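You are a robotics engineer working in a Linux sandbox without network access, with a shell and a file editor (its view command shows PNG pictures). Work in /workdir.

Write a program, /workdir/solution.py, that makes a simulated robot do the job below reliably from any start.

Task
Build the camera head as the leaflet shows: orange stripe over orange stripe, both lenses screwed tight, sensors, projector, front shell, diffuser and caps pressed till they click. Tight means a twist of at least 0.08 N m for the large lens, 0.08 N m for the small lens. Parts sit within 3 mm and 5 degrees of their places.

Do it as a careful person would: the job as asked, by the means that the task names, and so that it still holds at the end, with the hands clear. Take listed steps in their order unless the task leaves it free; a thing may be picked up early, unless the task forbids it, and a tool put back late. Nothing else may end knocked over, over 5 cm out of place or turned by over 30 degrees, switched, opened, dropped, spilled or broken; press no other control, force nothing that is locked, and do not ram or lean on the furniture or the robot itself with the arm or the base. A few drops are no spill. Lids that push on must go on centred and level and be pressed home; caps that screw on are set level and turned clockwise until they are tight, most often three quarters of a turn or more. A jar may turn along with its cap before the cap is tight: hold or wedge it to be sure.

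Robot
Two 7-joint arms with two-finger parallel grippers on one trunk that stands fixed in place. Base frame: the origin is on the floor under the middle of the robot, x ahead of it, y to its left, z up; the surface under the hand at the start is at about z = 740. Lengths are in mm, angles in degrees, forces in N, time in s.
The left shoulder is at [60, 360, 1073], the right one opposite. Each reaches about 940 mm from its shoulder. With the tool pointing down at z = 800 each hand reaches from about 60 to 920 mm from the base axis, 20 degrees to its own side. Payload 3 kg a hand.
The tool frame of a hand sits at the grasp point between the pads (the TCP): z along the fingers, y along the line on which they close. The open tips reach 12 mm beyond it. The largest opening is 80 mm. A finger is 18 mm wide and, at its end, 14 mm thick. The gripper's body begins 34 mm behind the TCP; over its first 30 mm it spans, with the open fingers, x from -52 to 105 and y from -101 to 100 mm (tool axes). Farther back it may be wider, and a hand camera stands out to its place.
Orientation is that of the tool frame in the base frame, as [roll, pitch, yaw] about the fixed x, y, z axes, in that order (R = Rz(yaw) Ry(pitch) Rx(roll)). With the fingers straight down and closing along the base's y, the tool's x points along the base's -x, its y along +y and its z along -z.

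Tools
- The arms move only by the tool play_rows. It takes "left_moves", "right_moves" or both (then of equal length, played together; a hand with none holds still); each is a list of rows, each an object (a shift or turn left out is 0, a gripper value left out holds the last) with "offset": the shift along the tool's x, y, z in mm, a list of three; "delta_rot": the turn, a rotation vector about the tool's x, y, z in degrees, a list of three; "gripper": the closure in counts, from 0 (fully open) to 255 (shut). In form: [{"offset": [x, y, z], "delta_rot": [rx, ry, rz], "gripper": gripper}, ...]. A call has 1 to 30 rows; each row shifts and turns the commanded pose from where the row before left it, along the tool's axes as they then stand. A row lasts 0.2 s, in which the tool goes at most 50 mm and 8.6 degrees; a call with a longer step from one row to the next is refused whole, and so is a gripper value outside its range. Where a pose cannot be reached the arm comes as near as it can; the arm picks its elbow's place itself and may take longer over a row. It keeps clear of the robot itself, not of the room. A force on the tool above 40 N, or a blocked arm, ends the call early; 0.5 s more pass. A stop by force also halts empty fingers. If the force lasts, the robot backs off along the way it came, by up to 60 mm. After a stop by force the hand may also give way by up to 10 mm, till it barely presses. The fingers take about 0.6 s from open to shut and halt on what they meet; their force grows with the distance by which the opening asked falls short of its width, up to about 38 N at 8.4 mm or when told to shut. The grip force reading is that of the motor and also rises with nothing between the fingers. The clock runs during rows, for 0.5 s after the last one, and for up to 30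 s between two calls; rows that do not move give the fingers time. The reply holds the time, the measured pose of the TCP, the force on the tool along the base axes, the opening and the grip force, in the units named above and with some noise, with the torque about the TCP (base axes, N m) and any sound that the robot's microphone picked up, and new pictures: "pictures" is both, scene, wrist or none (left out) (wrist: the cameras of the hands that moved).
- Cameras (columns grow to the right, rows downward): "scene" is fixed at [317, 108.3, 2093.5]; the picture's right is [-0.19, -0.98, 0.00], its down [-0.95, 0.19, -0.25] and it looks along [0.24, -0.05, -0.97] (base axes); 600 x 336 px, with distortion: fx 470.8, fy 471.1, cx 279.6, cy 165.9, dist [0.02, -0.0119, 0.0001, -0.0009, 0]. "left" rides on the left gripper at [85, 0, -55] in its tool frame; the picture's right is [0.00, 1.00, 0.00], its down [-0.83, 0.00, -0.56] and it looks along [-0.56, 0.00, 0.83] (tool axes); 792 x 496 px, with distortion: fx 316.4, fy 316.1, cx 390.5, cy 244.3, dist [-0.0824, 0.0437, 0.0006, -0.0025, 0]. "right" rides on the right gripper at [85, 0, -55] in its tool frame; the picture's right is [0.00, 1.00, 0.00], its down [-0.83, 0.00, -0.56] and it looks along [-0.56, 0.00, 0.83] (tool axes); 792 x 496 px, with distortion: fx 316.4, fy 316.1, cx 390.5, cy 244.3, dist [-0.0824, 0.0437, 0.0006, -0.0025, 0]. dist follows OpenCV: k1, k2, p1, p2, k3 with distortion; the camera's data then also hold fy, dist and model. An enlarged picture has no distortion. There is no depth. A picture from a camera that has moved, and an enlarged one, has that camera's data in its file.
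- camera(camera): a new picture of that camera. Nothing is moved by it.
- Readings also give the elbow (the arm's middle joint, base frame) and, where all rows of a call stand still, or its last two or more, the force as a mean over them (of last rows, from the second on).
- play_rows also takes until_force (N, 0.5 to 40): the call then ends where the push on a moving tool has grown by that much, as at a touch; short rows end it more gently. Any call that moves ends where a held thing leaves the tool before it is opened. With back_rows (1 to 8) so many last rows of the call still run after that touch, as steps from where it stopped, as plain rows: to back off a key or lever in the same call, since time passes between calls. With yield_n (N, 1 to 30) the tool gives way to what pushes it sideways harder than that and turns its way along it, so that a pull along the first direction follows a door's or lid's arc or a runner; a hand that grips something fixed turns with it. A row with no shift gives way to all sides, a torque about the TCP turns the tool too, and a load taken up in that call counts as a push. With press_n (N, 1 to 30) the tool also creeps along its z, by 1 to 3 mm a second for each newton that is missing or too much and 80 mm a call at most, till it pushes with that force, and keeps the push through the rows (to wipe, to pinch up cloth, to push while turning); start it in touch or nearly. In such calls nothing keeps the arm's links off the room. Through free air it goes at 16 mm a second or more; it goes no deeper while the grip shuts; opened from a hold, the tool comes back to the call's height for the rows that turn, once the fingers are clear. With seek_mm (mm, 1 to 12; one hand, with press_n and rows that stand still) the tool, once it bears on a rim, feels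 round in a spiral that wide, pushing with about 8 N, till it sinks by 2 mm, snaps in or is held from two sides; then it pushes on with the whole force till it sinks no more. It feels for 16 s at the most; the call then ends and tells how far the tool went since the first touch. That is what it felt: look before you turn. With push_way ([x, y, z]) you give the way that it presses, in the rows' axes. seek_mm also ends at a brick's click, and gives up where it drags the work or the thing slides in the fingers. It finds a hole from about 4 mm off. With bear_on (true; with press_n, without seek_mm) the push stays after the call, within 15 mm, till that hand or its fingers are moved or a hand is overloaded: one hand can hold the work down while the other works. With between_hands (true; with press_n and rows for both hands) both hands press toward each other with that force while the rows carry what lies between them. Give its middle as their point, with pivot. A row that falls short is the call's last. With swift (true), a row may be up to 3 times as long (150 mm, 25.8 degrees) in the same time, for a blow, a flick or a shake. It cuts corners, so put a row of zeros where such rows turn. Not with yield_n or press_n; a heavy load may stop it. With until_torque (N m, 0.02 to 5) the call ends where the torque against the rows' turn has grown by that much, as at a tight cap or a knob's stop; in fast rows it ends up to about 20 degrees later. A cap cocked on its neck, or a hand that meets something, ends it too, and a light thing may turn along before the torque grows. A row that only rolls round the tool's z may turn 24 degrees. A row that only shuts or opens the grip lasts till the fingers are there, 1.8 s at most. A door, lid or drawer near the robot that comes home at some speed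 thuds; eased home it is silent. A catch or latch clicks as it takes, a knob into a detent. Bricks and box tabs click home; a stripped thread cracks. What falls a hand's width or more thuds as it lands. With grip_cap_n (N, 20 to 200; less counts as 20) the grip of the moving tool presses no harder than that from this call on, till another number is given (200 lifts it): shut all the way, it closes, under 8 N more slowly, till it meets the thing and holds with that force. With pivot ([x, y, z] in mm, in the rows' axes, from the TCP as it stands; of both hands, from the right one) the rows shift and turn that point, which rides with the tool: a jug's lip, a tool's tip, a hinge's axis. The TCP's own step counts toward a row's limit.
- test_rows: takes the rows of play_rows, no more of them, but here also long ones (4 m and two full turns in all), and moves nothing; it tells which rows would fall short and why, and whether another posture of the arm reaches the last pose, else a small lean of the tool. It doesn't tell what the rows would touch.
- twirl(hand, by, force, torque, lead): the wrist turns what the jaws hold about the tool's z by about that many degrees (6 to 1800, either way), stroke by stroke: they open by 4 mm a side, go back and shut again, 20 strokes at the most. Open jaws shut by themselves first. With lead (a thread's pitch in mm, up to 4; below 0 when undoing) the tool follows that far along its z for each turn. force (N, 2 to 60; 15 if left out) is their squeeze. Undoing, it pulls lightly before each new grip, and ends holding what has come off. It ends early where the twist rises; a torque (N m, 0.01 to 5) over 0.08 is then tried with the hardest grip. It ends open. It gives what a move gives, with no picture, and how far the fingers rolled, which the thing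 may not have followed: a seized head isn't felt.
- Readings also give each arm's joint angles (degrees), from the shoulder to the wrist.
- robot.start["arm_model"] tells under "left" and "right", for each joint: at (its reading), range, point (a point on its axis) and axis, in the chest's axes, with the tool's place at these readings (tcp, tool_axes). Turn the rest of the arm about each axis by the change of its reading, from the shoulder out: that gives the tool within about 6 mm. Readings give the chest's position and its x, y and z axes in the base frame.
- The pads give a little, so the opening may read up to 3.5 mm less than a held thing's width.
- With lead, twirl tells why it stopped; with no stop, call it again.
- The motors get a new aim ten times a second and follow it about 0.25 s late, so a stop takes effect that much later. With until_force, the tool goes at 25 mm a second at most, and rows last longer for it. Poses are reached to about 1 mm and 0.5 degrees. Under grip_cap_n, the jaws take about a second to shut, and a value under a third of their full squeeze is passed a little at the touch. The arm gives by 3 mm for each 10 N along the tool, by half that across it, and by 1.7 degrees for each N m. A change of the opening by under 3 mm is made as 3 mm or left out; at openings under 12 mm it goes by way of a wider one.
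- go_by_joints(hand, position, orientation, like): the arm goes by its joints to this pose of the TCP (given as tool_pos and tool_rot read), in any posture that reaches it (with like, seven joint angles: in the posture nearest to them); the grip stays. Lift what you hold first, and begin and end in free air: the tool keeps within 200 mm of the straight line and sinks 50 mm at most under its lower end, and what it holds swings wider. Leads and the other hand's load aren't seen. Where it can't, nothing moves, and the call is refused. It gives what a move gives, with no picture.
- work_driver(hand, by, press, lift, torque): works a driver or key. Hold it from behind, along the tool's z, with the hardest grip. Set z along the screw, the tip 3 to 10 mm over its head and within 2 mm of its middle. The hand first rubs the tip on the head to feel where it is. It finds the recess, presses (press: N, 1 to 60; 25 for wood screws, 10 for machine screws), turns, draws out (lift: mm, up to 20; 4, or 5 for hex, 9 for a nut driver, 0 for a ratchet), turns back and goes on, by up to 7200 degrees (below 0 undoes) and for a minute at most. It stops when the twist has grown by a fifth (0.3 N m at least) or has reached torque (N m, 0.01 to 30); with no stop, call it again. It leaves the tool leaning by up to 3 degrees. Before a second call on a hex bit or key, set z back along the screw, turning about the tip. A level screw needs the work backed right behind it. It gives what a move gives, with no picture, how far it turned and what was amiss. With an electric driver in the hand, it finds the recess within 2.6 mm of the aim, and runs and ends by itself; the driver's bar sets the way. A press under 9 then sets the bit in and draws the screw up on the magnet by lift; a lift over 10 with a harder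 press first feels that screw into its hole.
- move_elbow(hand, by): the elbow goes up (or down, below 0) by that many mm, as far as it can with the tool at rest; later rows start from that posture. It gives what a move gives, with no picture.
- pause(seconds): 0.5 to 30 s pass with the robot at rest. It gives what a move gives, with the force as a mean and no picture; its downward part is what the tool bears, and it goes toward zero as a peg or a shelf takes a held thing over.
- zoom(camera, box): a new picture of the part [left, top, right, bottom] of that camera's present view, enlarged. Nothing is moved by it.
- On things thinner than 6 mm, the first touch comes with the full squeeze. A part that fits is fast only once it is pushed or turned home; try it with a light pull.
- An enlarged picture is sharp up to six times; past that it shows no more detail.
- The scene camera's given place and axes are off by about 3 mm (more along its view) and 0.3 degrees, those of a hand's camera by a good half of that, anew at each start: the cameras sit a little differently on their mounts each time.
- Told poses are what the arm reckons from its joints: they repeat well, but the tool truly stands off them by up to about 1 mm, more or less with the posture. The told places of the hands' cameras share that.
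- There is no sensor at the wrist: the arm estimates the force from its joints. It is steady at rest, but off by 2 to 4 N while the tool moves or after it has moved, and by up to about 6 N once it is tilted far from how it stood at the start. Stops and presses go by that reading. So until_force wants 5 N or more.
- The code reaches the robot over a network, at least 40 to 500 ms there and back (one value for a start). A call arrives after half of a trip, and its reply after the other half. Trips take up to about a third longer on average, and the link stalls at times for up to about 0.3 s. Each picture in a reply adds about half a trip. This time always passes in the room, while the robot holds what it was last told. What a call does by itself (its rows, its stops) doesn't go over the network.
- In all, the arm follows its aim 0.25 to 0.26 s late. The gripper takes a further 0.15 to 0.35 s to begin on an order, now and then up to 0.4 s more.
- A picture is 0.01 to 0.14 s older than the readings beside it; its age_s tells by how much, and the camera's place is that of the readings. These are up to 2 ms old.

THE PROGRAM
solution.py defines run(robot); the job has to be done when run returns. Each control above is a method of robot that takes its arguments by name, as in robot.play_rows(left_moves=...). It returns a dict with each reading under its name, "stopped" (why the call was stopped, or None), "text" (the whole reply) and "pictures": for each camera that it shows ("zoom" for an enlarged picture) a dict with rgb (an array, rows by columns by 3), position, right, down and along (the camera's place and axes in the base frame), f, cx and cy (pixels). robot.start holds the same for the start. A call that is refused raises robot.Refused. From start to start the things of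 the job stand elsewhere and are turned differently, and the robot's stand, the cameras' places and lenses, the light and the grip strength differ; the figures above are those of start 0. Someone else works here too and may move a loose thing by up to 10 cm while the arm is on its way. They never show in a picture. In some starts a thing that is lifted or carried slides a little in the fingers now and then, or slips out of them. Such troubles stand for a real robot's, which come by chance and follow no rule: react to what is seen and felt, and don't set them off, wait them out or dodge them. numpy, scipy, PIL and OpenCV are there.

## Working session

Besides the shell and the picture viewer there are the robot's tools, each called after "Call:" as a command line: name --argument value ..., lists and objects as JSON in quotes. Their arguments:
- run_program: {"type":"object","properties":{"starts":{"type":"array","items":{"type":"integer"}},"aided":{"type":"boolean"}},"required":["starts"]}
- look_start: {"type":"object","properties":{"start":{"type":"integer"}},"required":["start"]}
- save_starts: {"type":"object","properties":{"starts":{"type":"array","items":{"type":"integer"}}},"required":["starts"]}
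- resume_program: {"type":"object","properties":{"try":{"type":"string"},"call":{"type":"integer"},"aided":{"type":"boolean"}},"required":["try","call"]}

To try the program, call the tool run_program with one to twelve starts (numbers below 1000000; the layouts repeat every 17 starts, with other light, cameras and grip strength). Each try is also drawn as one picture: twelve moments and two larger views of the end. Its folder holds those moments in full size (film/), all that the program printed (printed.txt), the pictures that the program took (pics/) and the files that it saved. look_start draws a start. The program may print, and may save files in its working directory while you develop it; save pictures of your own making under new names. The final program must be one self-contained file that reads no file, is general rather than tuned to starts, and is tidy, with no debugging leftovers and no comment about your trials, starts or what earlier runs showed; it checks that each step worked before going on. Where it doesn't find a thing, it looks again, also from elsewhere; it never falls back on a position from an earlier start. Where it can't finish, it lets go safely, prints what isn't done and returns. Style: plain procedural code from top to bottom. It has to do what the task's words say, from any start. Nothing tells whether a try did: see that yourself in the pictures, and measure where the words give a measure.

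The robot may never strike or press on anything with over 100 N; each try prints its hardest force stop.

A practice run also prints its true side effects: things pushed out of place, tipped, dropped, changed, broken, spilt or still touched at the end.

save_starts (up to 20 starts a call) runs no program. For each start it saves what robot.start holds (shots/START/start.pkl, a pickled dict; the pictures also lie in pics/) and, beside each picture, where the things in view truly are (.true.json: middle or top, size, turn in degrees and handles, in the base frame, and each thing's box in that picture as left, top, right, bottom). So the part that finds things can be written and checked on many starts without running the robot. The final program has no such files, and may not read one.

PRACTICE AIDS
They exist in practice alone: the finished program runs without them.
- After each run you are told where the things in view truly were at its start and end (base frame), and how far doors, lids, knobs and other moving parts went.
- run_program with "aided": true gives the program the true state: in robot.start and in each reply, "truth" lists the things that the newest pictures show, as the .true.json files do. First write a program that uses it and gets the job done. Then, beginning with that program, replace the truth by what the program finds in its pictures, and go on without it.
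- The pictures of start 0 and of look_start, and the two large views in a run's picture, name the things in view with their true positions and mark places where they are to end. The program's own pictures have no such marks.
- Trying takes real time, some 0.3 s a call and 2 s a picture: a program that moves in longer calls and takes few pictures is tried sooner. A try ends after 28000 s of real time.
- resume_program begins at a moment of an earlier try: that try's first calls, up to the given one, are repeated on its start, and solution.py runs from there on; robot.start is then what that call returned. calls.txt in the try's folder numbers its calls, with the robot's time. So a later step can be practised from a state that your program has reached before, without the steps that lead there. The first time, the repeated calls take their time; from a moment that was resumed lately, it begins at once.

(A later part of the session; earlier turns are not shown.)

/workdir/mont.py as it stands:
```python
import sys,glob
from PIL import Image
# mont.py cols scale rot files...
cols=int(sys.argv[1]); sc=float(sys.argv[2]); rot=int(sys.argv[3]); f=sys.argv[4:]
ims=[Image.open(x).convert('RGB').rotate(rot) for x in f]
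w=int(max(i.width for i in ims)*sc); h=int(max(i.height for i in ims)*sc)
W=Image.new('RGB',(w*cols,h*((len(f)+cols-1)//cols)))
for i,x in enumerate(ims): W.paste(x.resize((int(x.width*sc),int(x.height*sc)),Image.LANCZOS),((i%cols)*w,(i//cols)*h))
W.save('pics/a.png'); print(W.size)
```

```bash
cd /workdir; d=$(ls -d runs/*|tail -1); cut -c1-260 $d/printed.txt | head -120
```

```text
   5.0 calibrated left   (np.True_, array([ 0.43, -0.5 ,  1.6 ]))
  10.2 calibrated right   (np.True_, array([ 0.48, -0.83,  0.96]))
  14.4 measure heat block m=1.00 [383.16 126.85 740.15] -34.55 
  22.7 gripped heat block   29.4
  27.3 measure back shell m=0.93 [596.43  39.68 740.34] 39.57 
  28.3 held heat block m=0.88  [-1.54  0.03 -0.26  0.13 -0.32 -0.07]
  34.9 settled heat block   [-0.08  0.15  0.49 -0.27 -0.02 -0.4 ]
  37.2 touch heat block   (array([-0.03, -0.36,  0.71]), [-1.9, 1.3, 1.6], ["stopped in row 8 (left hand): the force on the tool changed by as much as was asked; the commanded pose now lies on the row's line, as far along as the tool got"])
  40.0 measure back shell m=0.94 [596.28  39.83 740.37] 39.58 
  40.0 seated heat block m=0.95  [ 0.45  0.28  0.68  0.25  0.38 -0.21]
  44.1 measure circuit board m=0.94 [576.55 202.52 739.87] 41.39 
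  52.4 gripped circuit board   35.3
  55.5 measure back shell m=0.87 [596.68  39.04 740.38] 39.47 
  56.7 held circuit board m=0.87  [ 0.02  0.   -0.02  0.18 -0.12  0.18]
  63.2 settled circuit board   [-0.34  0.29  0.06 -0.12  0.18  0.05]
  65.8 touch circuit board   (array([ 0.08, -0.05,  2.94]), [-2.1, 2.0, -0.8], [])
  68.3 measure back shell m=0.63 [596.65  39.34 740.64] 39.45 
  68.3 seated circuit board m=0.89  [-0.37 -0.58  0.57 -0.08  0.13  0.04]
  71.4 measure depth sensor m=0.99 [750.55  54.34 739.93] -116.19 
  79.2 gripped depth sensor   23.2
  82.5 measure back shell m=0.77 [597.    39.03 740.61] 39.46 
  83.5 held depth sensor m=0.99  [ 0.11  0.02 -0.03 -0.05 -0.13  0.01]
  88.8 settled depth sensor   [-0.04  0.19 -0.62  0.25 -0.03 -0.02]
  91.5 touch depth sensor   (array([0.11, 0.07, 1.62]), [-4.8, 2.1, 1.7], ["stopped in row 11 (left hand): the force on the tool changed by as much as was asked; the commanded pose now lies on the row's line, as far along as the tool got"])
  93.2 press 10 depth sensor   (array([0.21, 0.07, 1.42]), [-7.7, 4.3, 10.0], [])
  95.0 press 15 depth sensor   (array([0.31, 0.07, 1.22]), [-10.4, 6.1, 17.0], [])
  96.8 press 20 depth sensor   (array([0.21, 0.17, 0.52]), [-10.2, 5.6, 18.7], ['heard: snap'])
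  98.6 press 25 depth sensor   (array([0.31, 0.07, 0.52]), [-12.3, 7.0, 25.2], [])
 100.3 press 30 depth sensor   (array([0.41, 0.07, 0.52]), [-14.1, 8.0, 29.6], [])
 101.3 eased depth sensor   (array([0.41, 0.07, 0.52]), [-6.3, 3.2, 15.5], [])
 105.0 measure back shell m=0.76 [597.24  38.45 741.19] 39.57 
 105.0 seated depth sensor m=1.00  [ 0.11 -0.08  0.12  0.01 -0.12 -0.01]
 108.3 measure colour sensor m=0.99 [729.36 320.37 740.02] -105.04 
 116.8 gripped colour sensor   23.2
 120.6 measure back shell m=0.87 [597.45  38.93 740.76] 39.68 
 121.7 held colour sensor m=0.98  [-0.56  0.03  0.01  0.01 -0.09 -0.01]
 128.3 settled colour sensor   [ 0.63 -0.18 -0.43  0.11 -0.29 -0.14]
 131.3 touch colour sensor   (array([ 0.03, -0.24,  1.33]), [-2.1, 1.9, 2.1], ["stopped in row 12 (left hand): the force on the tool changed by as much as was asked; the commanded pose now lies on the row's line, as far along as the tool got"])
 133.0 press 10 colour sensor   (array([ 0.13, -0.14,  1.23]), [-5.3, 3.6, 10.4], [])
 134.8 press 15 colour sensor   (array([ 0.23, -0.14,  1.13]), [-6.9, 4.5, 14.6], [])
 136.6 press 20 colour sensor   (array([0.13, 0.06, 0.03]), [-9.3, 4.7, 19.8], ['heard: snap'])
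 138.4 press 25 colour sensor   (array([ 0.23, -0.04,  0.03]), [-11.0, 5.3, 24.0], [])
 140.2 press 30 colour sensor   (array([ 0.43, -0.04,  0.03]), [-13.2, 6.8, 30.2], [])
 141.1 eased colour sensor   (array([ 0.53, -0.04,  0.03]), [-3.4, 4.2, 12.3], [])
 144.9 measure back shell m=0.85 [597.75  38.6  740.58] 39.62 
 144.9 seated colour sensor m=0.97  [-0.08 -0.32  0.78  0.15 -0.34  0.09]
 148.9 measure dot projector m=1.00 [692.13 193.49 739.79] -55.69 
 156.8 gripped dot projector   0.0
 161.7 measure back shell m=0.90 [597.97  38.41 741.  ] 39.56 
 162.7 held dot projector m=0.58  [ 4.31 -0.01  1.34 -0.02 -1.11  0.01]
 169.3 settled dot projector   [-0.31  0.19  0.32 -0.12 -0.11  0.17]
 172.1 touch dot projector   (array([ 0.21, -0.17,  1.48]), [-4.6, 2.1, 0.6], ["stopped in row 11 (left hand): the force on the tool changed by as much as was asked; the commanded pose now lies on the row's line, as far along as the tool got"])
 173.8 press 10 dot projector   (array([ 0.31, -0.27,  1.48]), [-8.8, 4.6, 11.2], [])
 175.6 press 15 dot projector   (array([ 0.31, -0.27,  1.48]), [-10.5, 5.6, 15.7], [])
 177.4 press 20 dot projector   (array([ 0.31, -0.27,  1.38]), [-9.5, 5.2, 19.1], [])
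 179.2 press 25 dot projector   (array([ 0.41, -0.37,  1.38]), [-11.1, 6.2, 23.4], [])
 180.9 press 30 dot projector   (array([ 0.51, -0.37,  1.38]), [-14.3, 8.2, 31.7], [])
 181.9 eased dot projector   (array([ 0.51, -0.37,  1.48]), [-5.6, 4.1, 16.0], [])
 185.7 measure back shell m=0.90 [597.77  38.53 740.79] 39.53 
 185.7 seated dot projector m=0.45  [-0.34 -0.03  7.09  0.4   0.86  0.41]
 191.9 measure front shell m=0.96 [ 475.32 -237.6   740.1 ] -71.37 
 200.4 gripped front shell   53.9
 206.3 measure back shell m=0.89 [596.38  38.5  741.03] 39.70 
 207.7 held front shell m=0.90  [ 0.37 -0.03 -0.02 -0.01  0.01  0.02]
 214.6 settled front shell   [-0.24  0.08 -0.89  0.09  0.01 -0.07]
 217.5 touch front shell   (array([0.54, 0.01, 0.19]), [0.6, 3.5, 2.3], ["stopped in row 11 (right hand): the force on the tool changed by as much as was asked; the commanded pose now lies on the row's line, as far along as the tool got"])
 219.3 press 10 front shell   (array([0.64, 0.21, 0.09]), [0.1, 1.3, 8.1], [])
 221.1 press 15 front shell   (array([ 1.04,  0.51, -0.01]), [-1.2, 0.4, 13.8], [])
 222.8 press 20 front shell   (array([ 1.04,  0.51, -0.11]), [-2.5, 0.0, 19.4], [])
 224.6 press 25 front shell   (array([ 0.94,  0.71, -0.21]), [-4.0, -1.2, 23.5], [])
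 226.4 press 30 front shell   (array([ 0.84,  0.31, -1.11]), [-6.4, -3.2, 28.1], ['heard: snap'])
 227.4 eased front shell   (array([ 0.84,  0.31, -1.11]), [-1.1, 1.6, 14.7], [])
 231.5 measure back shell m=0.34 [591.36  42.06 740.86] 39.64 
 231.5 seated front shell m=0.95  [ 0.19 -0.93 -1.55  0.31 -0.15  0.  ]
 234.7 measure first bumper m=0.95 [748.16 -97.47 740.2 ] -62.76 
 243.1 gripped first bumper   47.4
 247.1 measure back shell m=0.88 [596.5   37.3  741.01] 39.53 
 248.2 held first bumper m=0.88  [-0.97  0.1  -0.43 -0.13  0.78  0.08]
 254.9 settled first bumper   [-0.25  0.15  0.27  0.27 -0.02 -0.09]
 256.4 touch first bumper   (array([-0.3 ,  0.38, 40.13]), [-0.4, 1.5, 1.2], ["stopped in row 5 (right hand): the force on the tool changed by as much as was asked; the commanded pose now lies on the row's line, as far along as the tool got"])
 258.2 press 10 first bumper   (array([-0.1 ,  0.58, 40.03]), [-3.0, -0.5, 9.9], [])
 260.0 press 15 first bumper   (array([ 0.1 ,  0.78, 39.93]), [-2.9, -1.0, 12.4], [])
 261.7 press 20 first bumper   (array([ 0.3 ,  1.28, 40.03]), [-5.0, -0.9, 20.2], [])
 263.5 press 25 first bumper   (array([ 0.7 ,  1.48, 39.93]), [-6.1, -1.3, 24.4], [])
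 265.3 press 30 first bumper   (array([ 1.2 ,  1.48, 39.83]), [-6.4, -0.6, 28.4], [])
 266.3 eased first bumper   (array([ 1.6 ,  1.18, 39.93]), [0.9, 3.5, 12.7], [])
 270.2 measure back shell m=0.83 [597.83  38.06 739.41] 39.70 
 270.2 seated first bumper m=0.41  [ 0.02 -0.03  7.38 -1.25  0.13  1.06]
 276.0 measure second bumper m=0.93 [608.02 313.02 739.87] -77.40 
 284.5 gripped second bumper   47.4
 289.7 measure back shell m=0.90 [598.69  38.51 739.29] 39.65 
 290.7 held second bumper m=0.82  [-0.94 -0.04 -0.26  0.03 -0.19 -0.01]
 297.5 settled second bumper   [ 0.44  0.03  0.04 -0.27  0.01 -0.06]
 299.1 touch second bumper   (array([-0.26, -0.46, 42.07]), [-4.2, 2.4, 0.1], ["stopped in row 5 (left hand): the force on the tool changed by as much as was asked; the commanded pose now lies on the row's line, as far along as the tool got"])
 300.9 press 10 second bumper   (array([ 0.14, -0.56, 41.87]), [-6.9, 3.3, 10.0], [])
 302.7 press 15 second bumper   (array([ 0.24, -0.36, 41.87]), [-6.6, 2.7, 13.8], [])
 304.5 press 20 second bumper   (array([ 0.64, -0.36, 41.67]), [-8.0, 3.2, 19.6], [])
 306.2 press 25 second bumper   (array([ 1.14, -0.16, 41.57]), [-9.6, 3.5, 24.0], [])
 308.0 press 30 second bumper   (array([ 1.44, -0.46, 41.67]), [-9.6, 4.8, 29.6], [])
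 309.0 eased second bumper   (array([ 2.14,  0.24, 41.87]), [-1.2, 3.0, 15.3], [])
 313.2 measure back shell m=0.91 [598.97  38.18 739.26] 39.53 
 313.2 seated second bumper m=0.37  [-0.04 -0.11 -4.16  0.64 -0.44  1.03]
 319.9 measure large lens m=0.96 [586.87 -89.49 740.08] -98.00 
 328.2 gripped large lens   29.1
 331.3 measure back shell m=0.73 [597.93  38.18 739.29] 39.62 
 332.3 held large lens m=0.97  [-0.29 -0.01 -0.17 -0.01 -0.13 -0.  ]
 337.3 settled large lens   [ 0.15 -0.11  0.03 -0.01 -0.23  0.12]
 339.5 touch large lens   (array([ 0.05, -0.68,  4.97]), [0.3, 2.1, 0.7], ["stopped in row 8 (right hand): the force on the tool changed by as much as was asked; the commanded pose now lies on the row's line, as far along as the tool got"])
 394.7 twirl large lens   (array([-0.35, -1.28,  3.97]), [1.3, 2.8, -0.9], ['fingers rolled: 720.0', 'strokes: 6'])
 457.8 twirl large lens   (array([-0.95, -1.68,  3.07]), [1.0, 3.4, -1.2], ['fingers rolled: 673.0', 'strokes: 7', 'stopped: the twist at the wrist rose to the torque asked for'])
 460.3 measure back shell m=0.71 [596.44  36.56 739.5 ] 39.08 
 460.3 seated large lens m=0.98  [-0.56 -0.06  0.94 -0.03  0.63 -0.  ]
 462.7 measure small lens m=0.90 [ 644.59 -169.24  740.2 ] -97.00 
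 470.5 gripped small lens   22.9
 474.4 measure back shell m=0.84 [595.94  36.24 739.87] 39.07 
 475.5 held small lens m=0.97  [-0.57 -0.01 -0.6  -0.13  0.02  0.  ]
 482.5 settled small lens   [-0.05 -0.67  0.47  0.07  0.02 -0.13]
 484.9 touch small lens   (array([ 0.16, -0.08,  4.93]), [0.6, 2.6, -0.5], ["stopped in row 9 (right hand): the force on the tool changed by as much as was asked; the commanded pose now lies on the row's line, as far along as the tool got"])
 537.6 twirl small lens   (array([ 0.86, -0.98,  4.23]), [-0.4, 2.1, -0.2], ['fingers rolled: 720.0', 'strokes: 6'])
 600.4 twirl small lens   (array([ 1.46, -2.08,  3.63]), [0.1, 3.0, -0.8], ['fingers rolled: 682.0', 'strokes: 7', 'stopped: the twist at the wrist rose to the torque asked for'])
```

```bash
cd /workdir; d=runs/010_start8; grep -n zoom $d/calls.txt | awk '$2>225 && $2<316' | tr '\n' ';'; echo; python3 mont.py 3 0.75 180 $(grep zoom $d/calls.txt | awk -v d=$d '$2>232 && $2<300 {printf "%s/pics/%03d_zoom.png\n",d,$1}' | sed -n '2,5p;7,8p'); tail -22 $d/printed.txt | head -12 | cut -c1-150
```

```text
177:177 231.6 s zoom;178:178 231.9 s zoom;180:180 234.8 s zoom;189:189 247.2 s zoom;191:191 248.3 s zoom;207:207 270.3 s zoom;208:208 270.6 s zoom;211:211 276.1 s zoom;220:220 289.7 s zoom;222:222 290.8 s zoom;238:238 313.2 s zoom;239:239 313.4 s zoom;
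 666.7 press 10 large cap   (array([ 0.52, -0.11,  4.42]), [-2.4, -0.2, 8.7], ['heard: snap'])
 668.4 press 15 large cap   (array([ 0.52, -0.11,  4.42]), [-4.6, -1.9, 14.9], [])
 670.2 press 20 large cap   (array([ 0.62, -0.01,  4.32]), [-6.4, -3.3, 19.1], [])
 672.0 press 25 large cap   (array([0.92, 0.09, 3.62]), [-6.9, -3.1, 24.6], [])
 673.8 press 30 large cap   (array([0.92, 0.29, 3.52]), [-9.3, -4.9, 31.1], [])
 674.7 eased large cap   (array([0.92, 0.29, 3.52]), [-3.5, -0.4, 14.0], [])
 678.5 measure back shell m=0.62 [596.53  35.35 740.23] 37.86 
 678.5 seated large cap m=0.97  [-0.05  0.02  4.23 -0.19  0.05 -0.  ]
 681.5 measure small cap m=0.93 [ 713.89 -215.07  740.16] -156.00 
 690.0 gripped small cap   28.8
 693.7 measure back shell m=0.64 [597.04  36.29 740.  ] 37.84 
 694.8 held small cap m=0.98  [-0.18  0.01 -0.61  0.16  0.47  0.  ]Traceback (most recent call last):
  File "/workdir/mont.py", line 5, in <module>
    ims=[Image.open(x).convert('RGB').rotate(rot) for x in f]
         ~~~~~~~~~~^^^
    fp = builtins.open(filename, "rb")
FileNotFoundError: [Errno 2] No such file or directory: 'runs/010_start8/pics/207_zoom.png'
```

View /workdir/pics/a.png

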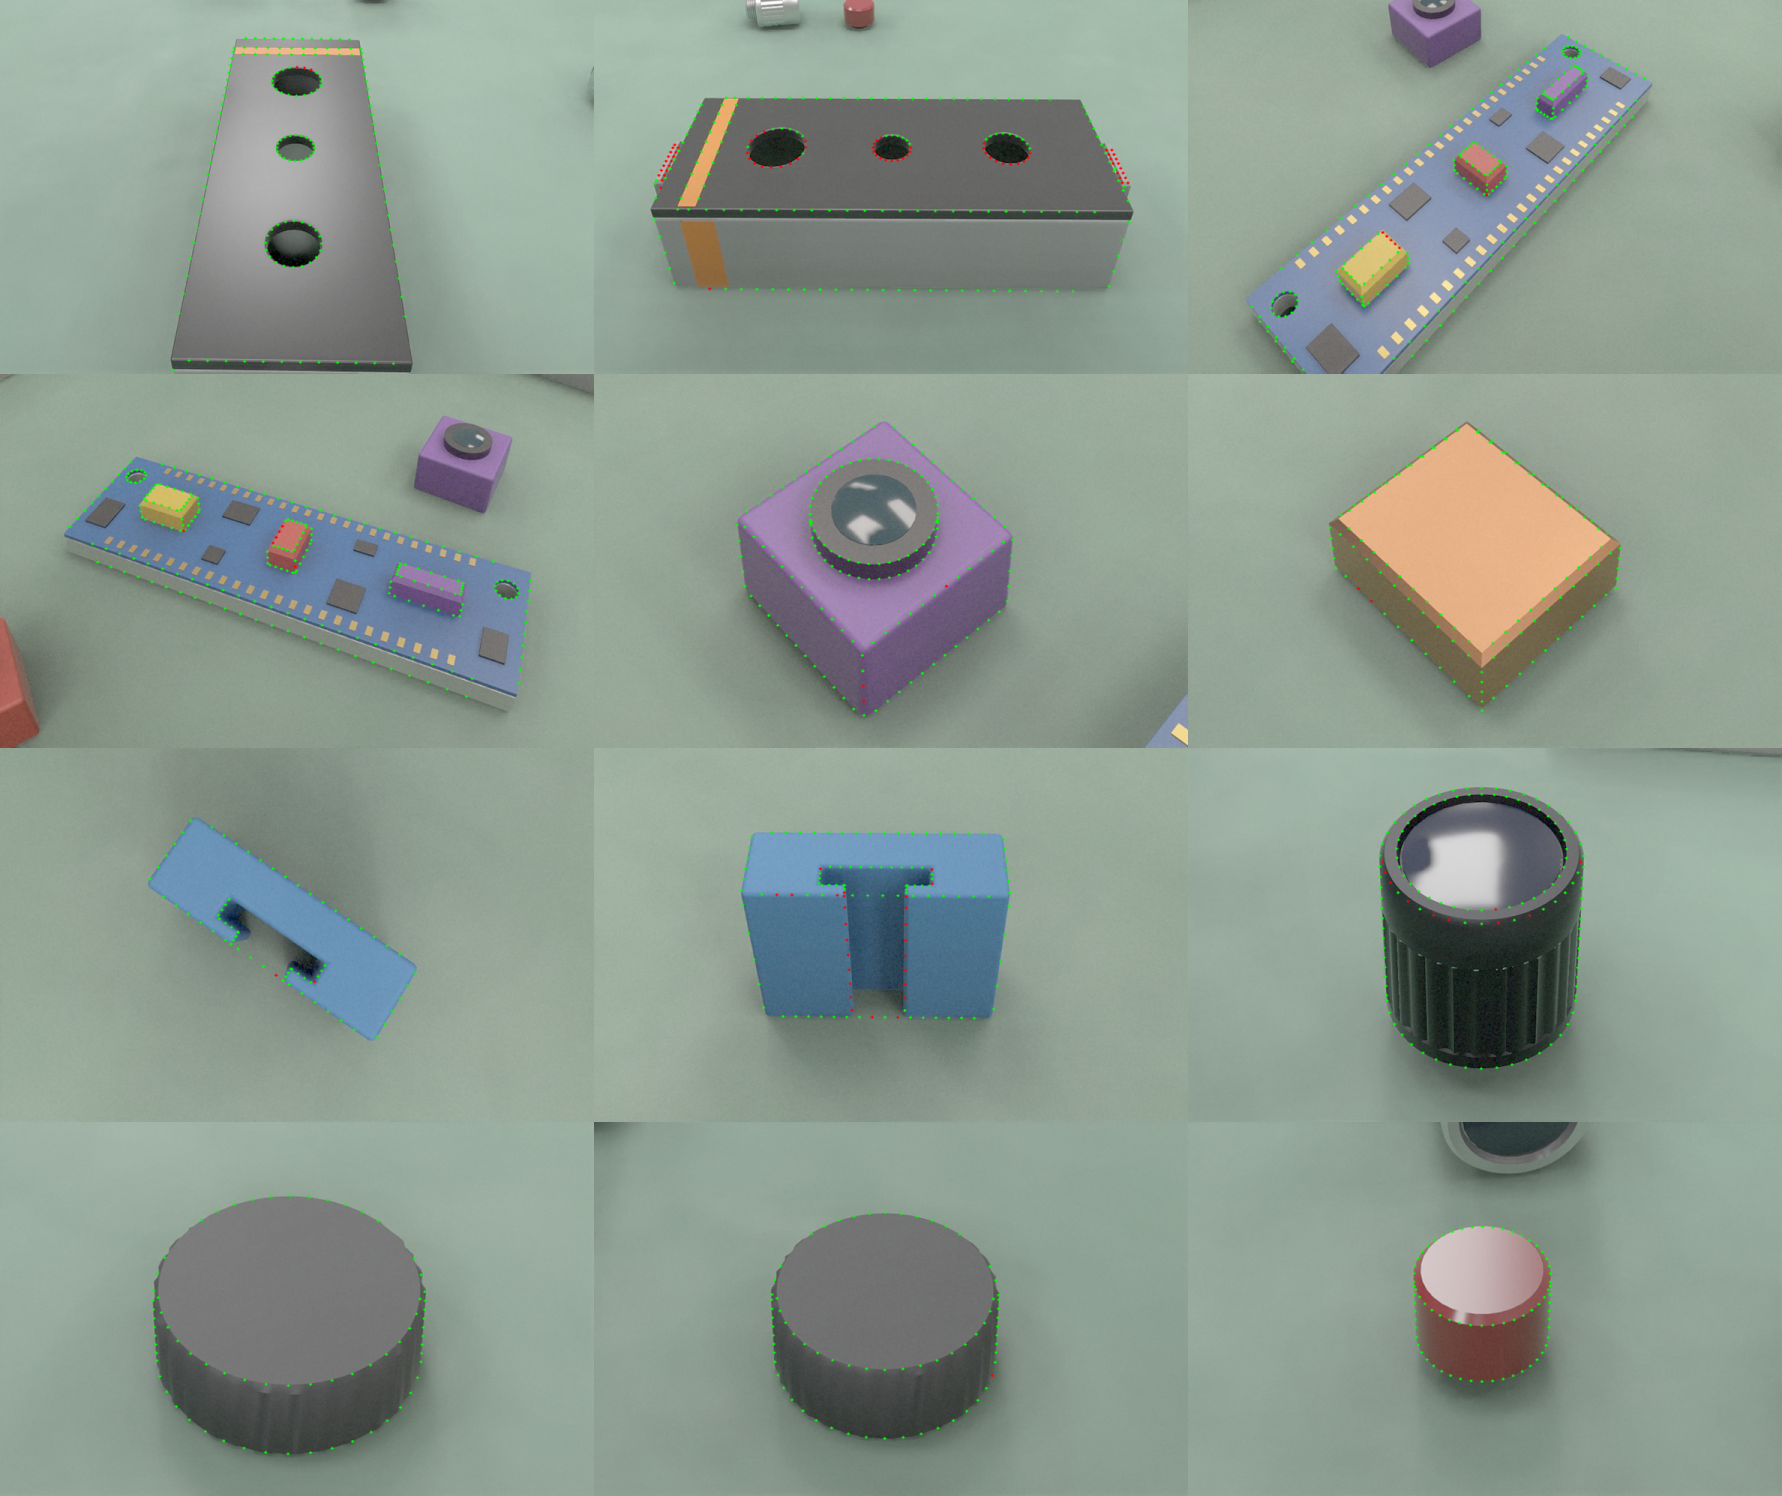

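```bash
cd /workdir; ls; ls runs; wc -l src/*; cat src/a_geometry.py src/b_models.py
```

```text
core.py
f1.py
f2.py
f3.py
head.py
lib0.py
mont.py
off.py
parts0.py
pics
runs
shots
solution.py
src
start0
t_cal.py
tab.py
tab.txt
tri.py
002_start0
003_start0
004_start0
005_start0
007_start17
008_start0
009_start2
010_start8
   75 src/a_geometry.py
  168 src/b_models.py
  155 src/c_fit.py
  192 src/d_motion.py
    6 src/e_find.py
  161 src/f_task.py
  757 total
"""Builds the camera head: finds the parts with the hand cameras, then fits them in the leaflet's order.

Poses are 4 x 4 matrices, lengths mm, angles degrees. A part's frame lies under its middle, z up.
"""
import itertools

import cv2
import numpy as np
from scipy.spatial.transform import Rotation

# ---------------------------------------------------------------- poses

X, Y, Z = np.eye(3)
inv = np.linalg.inv
norm = np.linalg.norm


def frame(p=(0, 0, 0), yaw=0.0, pitch=0.0):
    T = np.eye(4)
    T[:3, :3] = Rotation.from_euler('yz', [pitch, yaw], degrees=True).as_matrix()
    T[:3, 3] = p
    return T


def twist(d):
    """The pose for a shift d[:3] and a rotation vector d[3:]."""
    T = np.eye(4)
    T[:3, :3] = Rotation.from_rotvec(np.radians(d[3:])).as_matrix()
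    T[:3, 3] = d[:3]
    return T


def untwist(T):
    return np.r_[T[:3, 3], np.degrees(Rotation.from_matrix(T[:3, :3]).as_rotvec())]


def apply(T, points):
    return np.asarray(points, float) @ T[:3, :3].T + T[:3, 3]


def unit(v):
    return v / np.maximum(norm(v, axis=-1, keepdims=True), 1e-9)


def wrap(angle, period=360.0):
    return (angle + period / 2) % period - period / 2


def yaw_of(T):
    """The turn about the vertical, read from the y axis, which stays level when a pose is pitched."""
    return np.degrees(np.arctan2(-T[0, 1], T[1, 1]))


def lean_of(T):
    return np.degrees(np.arccos(np.clip(T[2, 2], -1, 1)))


def raised(T, dz):
    return frame((0, 0, dz)) @ T


def at_height(T, z):
    return raised(T, z - T[2, 3])


def tool_pose(p, yaw=0.0, tilt=0.0):
    """Fingers down; at yaw 0 the camera is on the robot's side, and a positive tilt lifts it."""
    return frame(p, yaw, 180 + tilt)


def tilt_of(T):
    level = inv(frame(yaw=yaw_of(T))) @ T
    return np.degrees(np.arctan2(-level[0, 2], -level[2, 2]))


# ---------------------------------------------------------------- shapes of the parts


def line(p, q, n1, n2, r=0.0, n=10):
    """Samples of an edge between two faces with the normals n1 and n2, rounded by r."""
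    p, q = np.array(p, float), np.array(q, float)
    s = np.linspace(0.08, 0.92, n)[:, None]
    one = np.ones((n, 1))
    return np.hstack([p + s * (q - p) - r * (n1 + n2), one * unit(q - p), one * n1, one * n2, one * r])


def rect(hx, hy, z, face=1, side=1, r=0.0, at=(0, 0), n=(10, 10)):
    """A level rectangle on a top (face 1) or bottom (-1): a block's rim (side 1), a pocket's (-1) or a mark (0)."""
    x, y = at
    up = face * Z
    out = []
    for s in (-1, 1):
        out.append(line((x - hx, y + s * hy, z), (x + hx, y + s * hy, z), s * side * Y if side else up, up, r, n[0]))
        out.append(line((x + s * hx, y - hy, z), (x + s * hx, y + hy, z), s * side * X if side else up, up, r, n[1]))
    return np.vstack(out)


def posts(hx, hy, z0, z1, r=0.0, at=(0, 0), n=6):
    x, y = at
    return np.vstack([line((x + a * hx, y + b * hy, z0), (x + a * hx, y + b * hy, z1), a * X, b * Y, r, n)
                      for a in (-1, 1) for b in (-1, 1)])


def cuboid(hx, hy, z0, z1, r=0.0, n=(12, 12)):
    return np.vstack([rect(hx, hy, z1, r=r, n=n), rect(hx, hy, z0, -1, r=r, n=n), posts(hx, hy, z0, z1, r, n=8)])


def ring(radius, z, face=1, side=1, r=0.0, at=(0, 0), n=40):
    a = np.linspace(0, 2 * np.pi, n, endpoint=False)
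    out = np.stack([np.cos(a), np.sin(a), 0 * a], 1)
    up = np.ones((n, 1)) * face * Z
    n1 = side * out if side else up
    return np.hstack([np.r_[at, z] + radius * out - r * (n1 + up), np.cross(Z, out), n1, up, np.full((n, 1), r)])


def box(hx, hy, z0, z1, at=(0, 0)):
    return [at[0], at[1], hx, hy, z0, z1, 0]


def drum(radius, z0, z1, at=(0, 0)):
    return [at[0], at[1], radius, radius, z0, z1, 1]


def shape(solids, edges):
    return {'solids': np.array(solids, float), 'edges': np.vstack(edges)}


def moved(model, T):
    """The model shifted, and turned by a half turn or not at all."""
    solids, edges = model['solids'].copy(), model['edges'].copy()
    solids[:, :2] = solids[:, :2] @ T[:2, :2].T + T[:2, 3]
    solids[:, 4:6] += T[2, 3]
    edges[:, :12] = (edges[:, :12].reshape(-1, 3) @ T[:3, :3].T).reshape(-1, 12)
    edges[:, :3] += T[:3, 3]
    return {'solids': solids, 'edges': edges}


def back_shell():
    solids = [box(85.7, 24.7, 0, 2.9)]
    edges = [rect(69.5, 26.8, 13.3, n=(24, 10)), rect(69.5, 26.8, 0, -1, n=(24, 1)), posts(69.5, 26.8, 0, 13.3, n=4),
             rect(63.5, 20.45, 19.6, side=-1, n=(24, 10)), rect(65.1, 22.05, 19.6, side=0, n=(24, 10)),
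             rect(85.7, 24.7, 2.9, r=0.9, n=(60, 12)), rect(85.7, 24.7, 0, -1, r=0.9, n=(60, 12)),
             rect(15.7, 13.7, 7, side=-1)]
    for s in (-1, 1):
        solids += [box(69.5, 3.2, 0, 13.3, (0, s * 23.6)), box(9.4, 26.8, 0, 13.3, (s * 60.1, 0)),
                   box(65.1, 1, 0, 19.6, (0, s * 21.45)), box(1, 22.05, 0, 19.6, (s * 64.5, 0)),
                   box(6.5, 20.5, 0, 15, (s * 57.2, 0)), drum(2.5, 16, 25, (s * 57, -10)),
                   box(0.9, 10, 3, 12.3, (s * 75.6, 0))]
        edges += [line((s * 50.7, -20, 15), (s * 50.7, 20, 15), -s * X, Z), ring(1.5, 26.7, side=0, at=(s * 57, -10), n=10)]
    return shape(solids, edges)


def circuit_board():
    solids = [box(62.5, 18, 0, 7.9)]
    edges = [rect(62.5, 18, 7.9, n=(30, 12)), rect(62.5, 18, 0, -1, n=(24, 12))]
    edges += [ring(3, 7.9, side=-1, at=(x, -10), n=12) for x in (-57, 57)]
    for x, hx, hy in ((-38, 9, 3), (0, 4, 6), (38, 7, 4.5)):
        solids.append(box(hx, hy, 7.9, 14, (x, 0)))
        edges += [rect(hx, hy, 7.9, -1, at=(x, 0), n=(6, 6)), posts(hx, hy, 7.9, 14, at=(x, 0), n=3),
                  rect(hx - 1, hy - 1, 15, at=(x, 0), n=(5, 5))]
    return shape(solids, edges)


def front_shell():
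    solids = [box(69.6, 26.9, 0, 36.3)] + [box(0.9, 10, 0, 28, (x, 0)) for x in (-75.6, 75.6)]
    edges = [rect(69.6, 26.9, 36.3, n=(30, 14)), rect(69.5, 26.8, 0, -1, r=0.6, n=(24, 12)), posts(69.5, 26.8, 0, 34, 0.6),
             rect(2.6, 26.8, 36.3, side=0, at=(-59.5, 0), n=(1, 10))]
    edges += [ring(r, 36.3, side=-1, at=(x, 0), n=24) for x, r in ((-38, 9.55), (0, 6.2), (38, 7.55))]
    return shape(solids, edges)


def end_bumper():
    top = 43.7
    body = cuboid(7.75, 25, 0, top, 0.6, (7, 22))
    edges = [body[(body[:, 0] > 0) | (np.abs(body[:, 1]) > 6)], line((-1.1, -10.5, top), (-1.1, 10.5, top), -X, Z, 0.5)]
    for s in (-1, 1):
        edges += [line((-5.1, s * 10.5, top), (-1.1, s * 10.5, top), -s * Y, Z, 0.5, 4),
                  line((-5.1, s * 10.5, top), (-5.1, s * 5.6, top), X, Z, 0.5, 4),
                  line((-7.75, s * 5.6, top), (-5.1, s * 5.6, top), -s * Y, Z, 0.5, 3)]
    return shape([box(7.75, 25, 0, top)], edges)


def lens(radius, top):
    return shape([drum(radius, 6.3, top - 1)],
                 [ring(radius, top + 0.2, r=1.3), ring(radius, 6.3, -1, r=0.6), ring(radius - 2.55, top + 0.2, side=-1)])


def lens_cap(radius):
    return shape([drum(radius - 0.05, 0.7, 11.5)], [ring(radius - 0.7, 12.3, n=56), ring(radius - 0.05, 0.7, -1, n=56)])


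def finger_pads(gap):
    """The edges of the two pads that the hand's own camera sees, in the tool frame."""
    edges = []
    for s in (-1, 1):
        g = gap / 2
        edges += [line((-8.75, s * (g + 1.5), -6), (-8.75, s * (g + 7.6), -6), -X, -Z, n=14),
                  line((8.75, s * (g + 1.5), 9.07), (8.75, s * (g + 11.3), 9.07), X, Z, n=14),
                  line((-8.75, s * (g + 8.15), -6), (8.75, s * (g + 8.15), -6), -Z, -Z, n=14),
                  line((8.75, s * (g + 9.33), -6), (8.75, s * (g + 9.33), 9.07), X, X, n=14),
                  line((8.75, s * (g + 1.5), -6), (8.75, s * (g + 8.15), -6), X, -Z, n=6)]
    return shape([box(1, 1, -200, -199)], edges)


def hand_solids(gap):
    """Fingers and palm in the tool frame, as far as they hide things from the hand's camera."""
    solids = [box(21, 101, -100, -34)]
    for s in (-1, 1):
        g = gap / 2
        solids += [box(9, 7, -6, 11, (0, s * (g + 7.3))), box(10, 7, -16, -6, (0, s * (g + 14))),
                   box(10.5, 9, -34, -16, (0, s * (g + 19)))]
    return np.array(solids, float)


SENSOR = shape([box(12, 12, 0, 15), drum(7.5, 15, 18)], [cuboid(12, 12, 0, 15.1, 1.1), ring(7.5, 18.1), ring(7.5, 15.1, -1)])
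BLOCK = shape([box(15, 13, 1, 11)], [rect(15, 13, 11), rect(15, 13, 1.2, -1), posts(15, 13, 1, 11), rect(14, 12, 12.1, side=0)])
DIFFUSER = shape([drum(8.95, 4.4, 14)], [ring(8.95, 14.3), ring(8.95, 4.4, -1), ring(8, 15.2, side=0)])


def part(model, size, seat, turn, grip_z, entry, grip_x=0.0):
    """size: length, width, height; seat: its place in the back shell; turn: the least turn that leaves it looking
    the same (0: round); grip_x, grip_z: where the TCP takes it; entry: how far above its seat it starts to engage."""
    return {'model': model, 'size': size, 'seat': seat, 'turn': turn, 'grip_z': grip_z, 'grip_x': grip_x, 'entry': entry}


PARTS = {
    'back shell': part(back_shell(), (172, 54, 27), frame(), 360, 16, 0),
    'heat block': part(BLOCK, (30, 26, 12), frame((0, 0, 3)), 180, 17, 4),
    'circuit board': part(circuit_board(), (125, 36, 15), frame((0, 0, 15)), 360, 14.5, 12),
    'depth sensor': part(SENSOR, (24, 24, 18), frame((-38, 0, 23)), 90, 17, 7),
    'colour sensor': part(SENSOR, (24, 24, 18), frame((38, 0, 23)), 90, 17, 7),
    'dot projector': part(SENSOR, (24, 24, 18), frame((0, 0, 23)), 90, 17, 7),
    'front shell': part(front_shell(), (153, 54, 36), frame((0, 0, 14)), 360, 27, 6),
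    'first bumper': part(end_bumper(), (16, 50, 44), frame((-78.4, 0, 3), 180), 360, 37, 41, 2),
    'second bumper': part(end_bumper(), (16, 50, 44), frame((78.4, 0, 3)), 360, 37, 41, 2),
    'large lens': part(lens(14.97, 36), (30, 30, 36), frame((-38, 0, 44)), 0, 27, 6.5),
    'small lens': part(lens(12, 30), (24, 24, 30), frame((38, 0, 44)), 0, 23, 6.5),
    'diffuser': part(DIFFUSER, (18, 18, 15), frame((0, 0, 46)), 0, 18, 4.5),
    'large cap': part(lens_cap(18), (36, 36, 12), frame((-38, 0, 70)), 0, 14, 10),
    'small cap': part(lens_cap(15), (30, 30, 12), frame((38, 0, 64)), 0, 14, 10),
}
```

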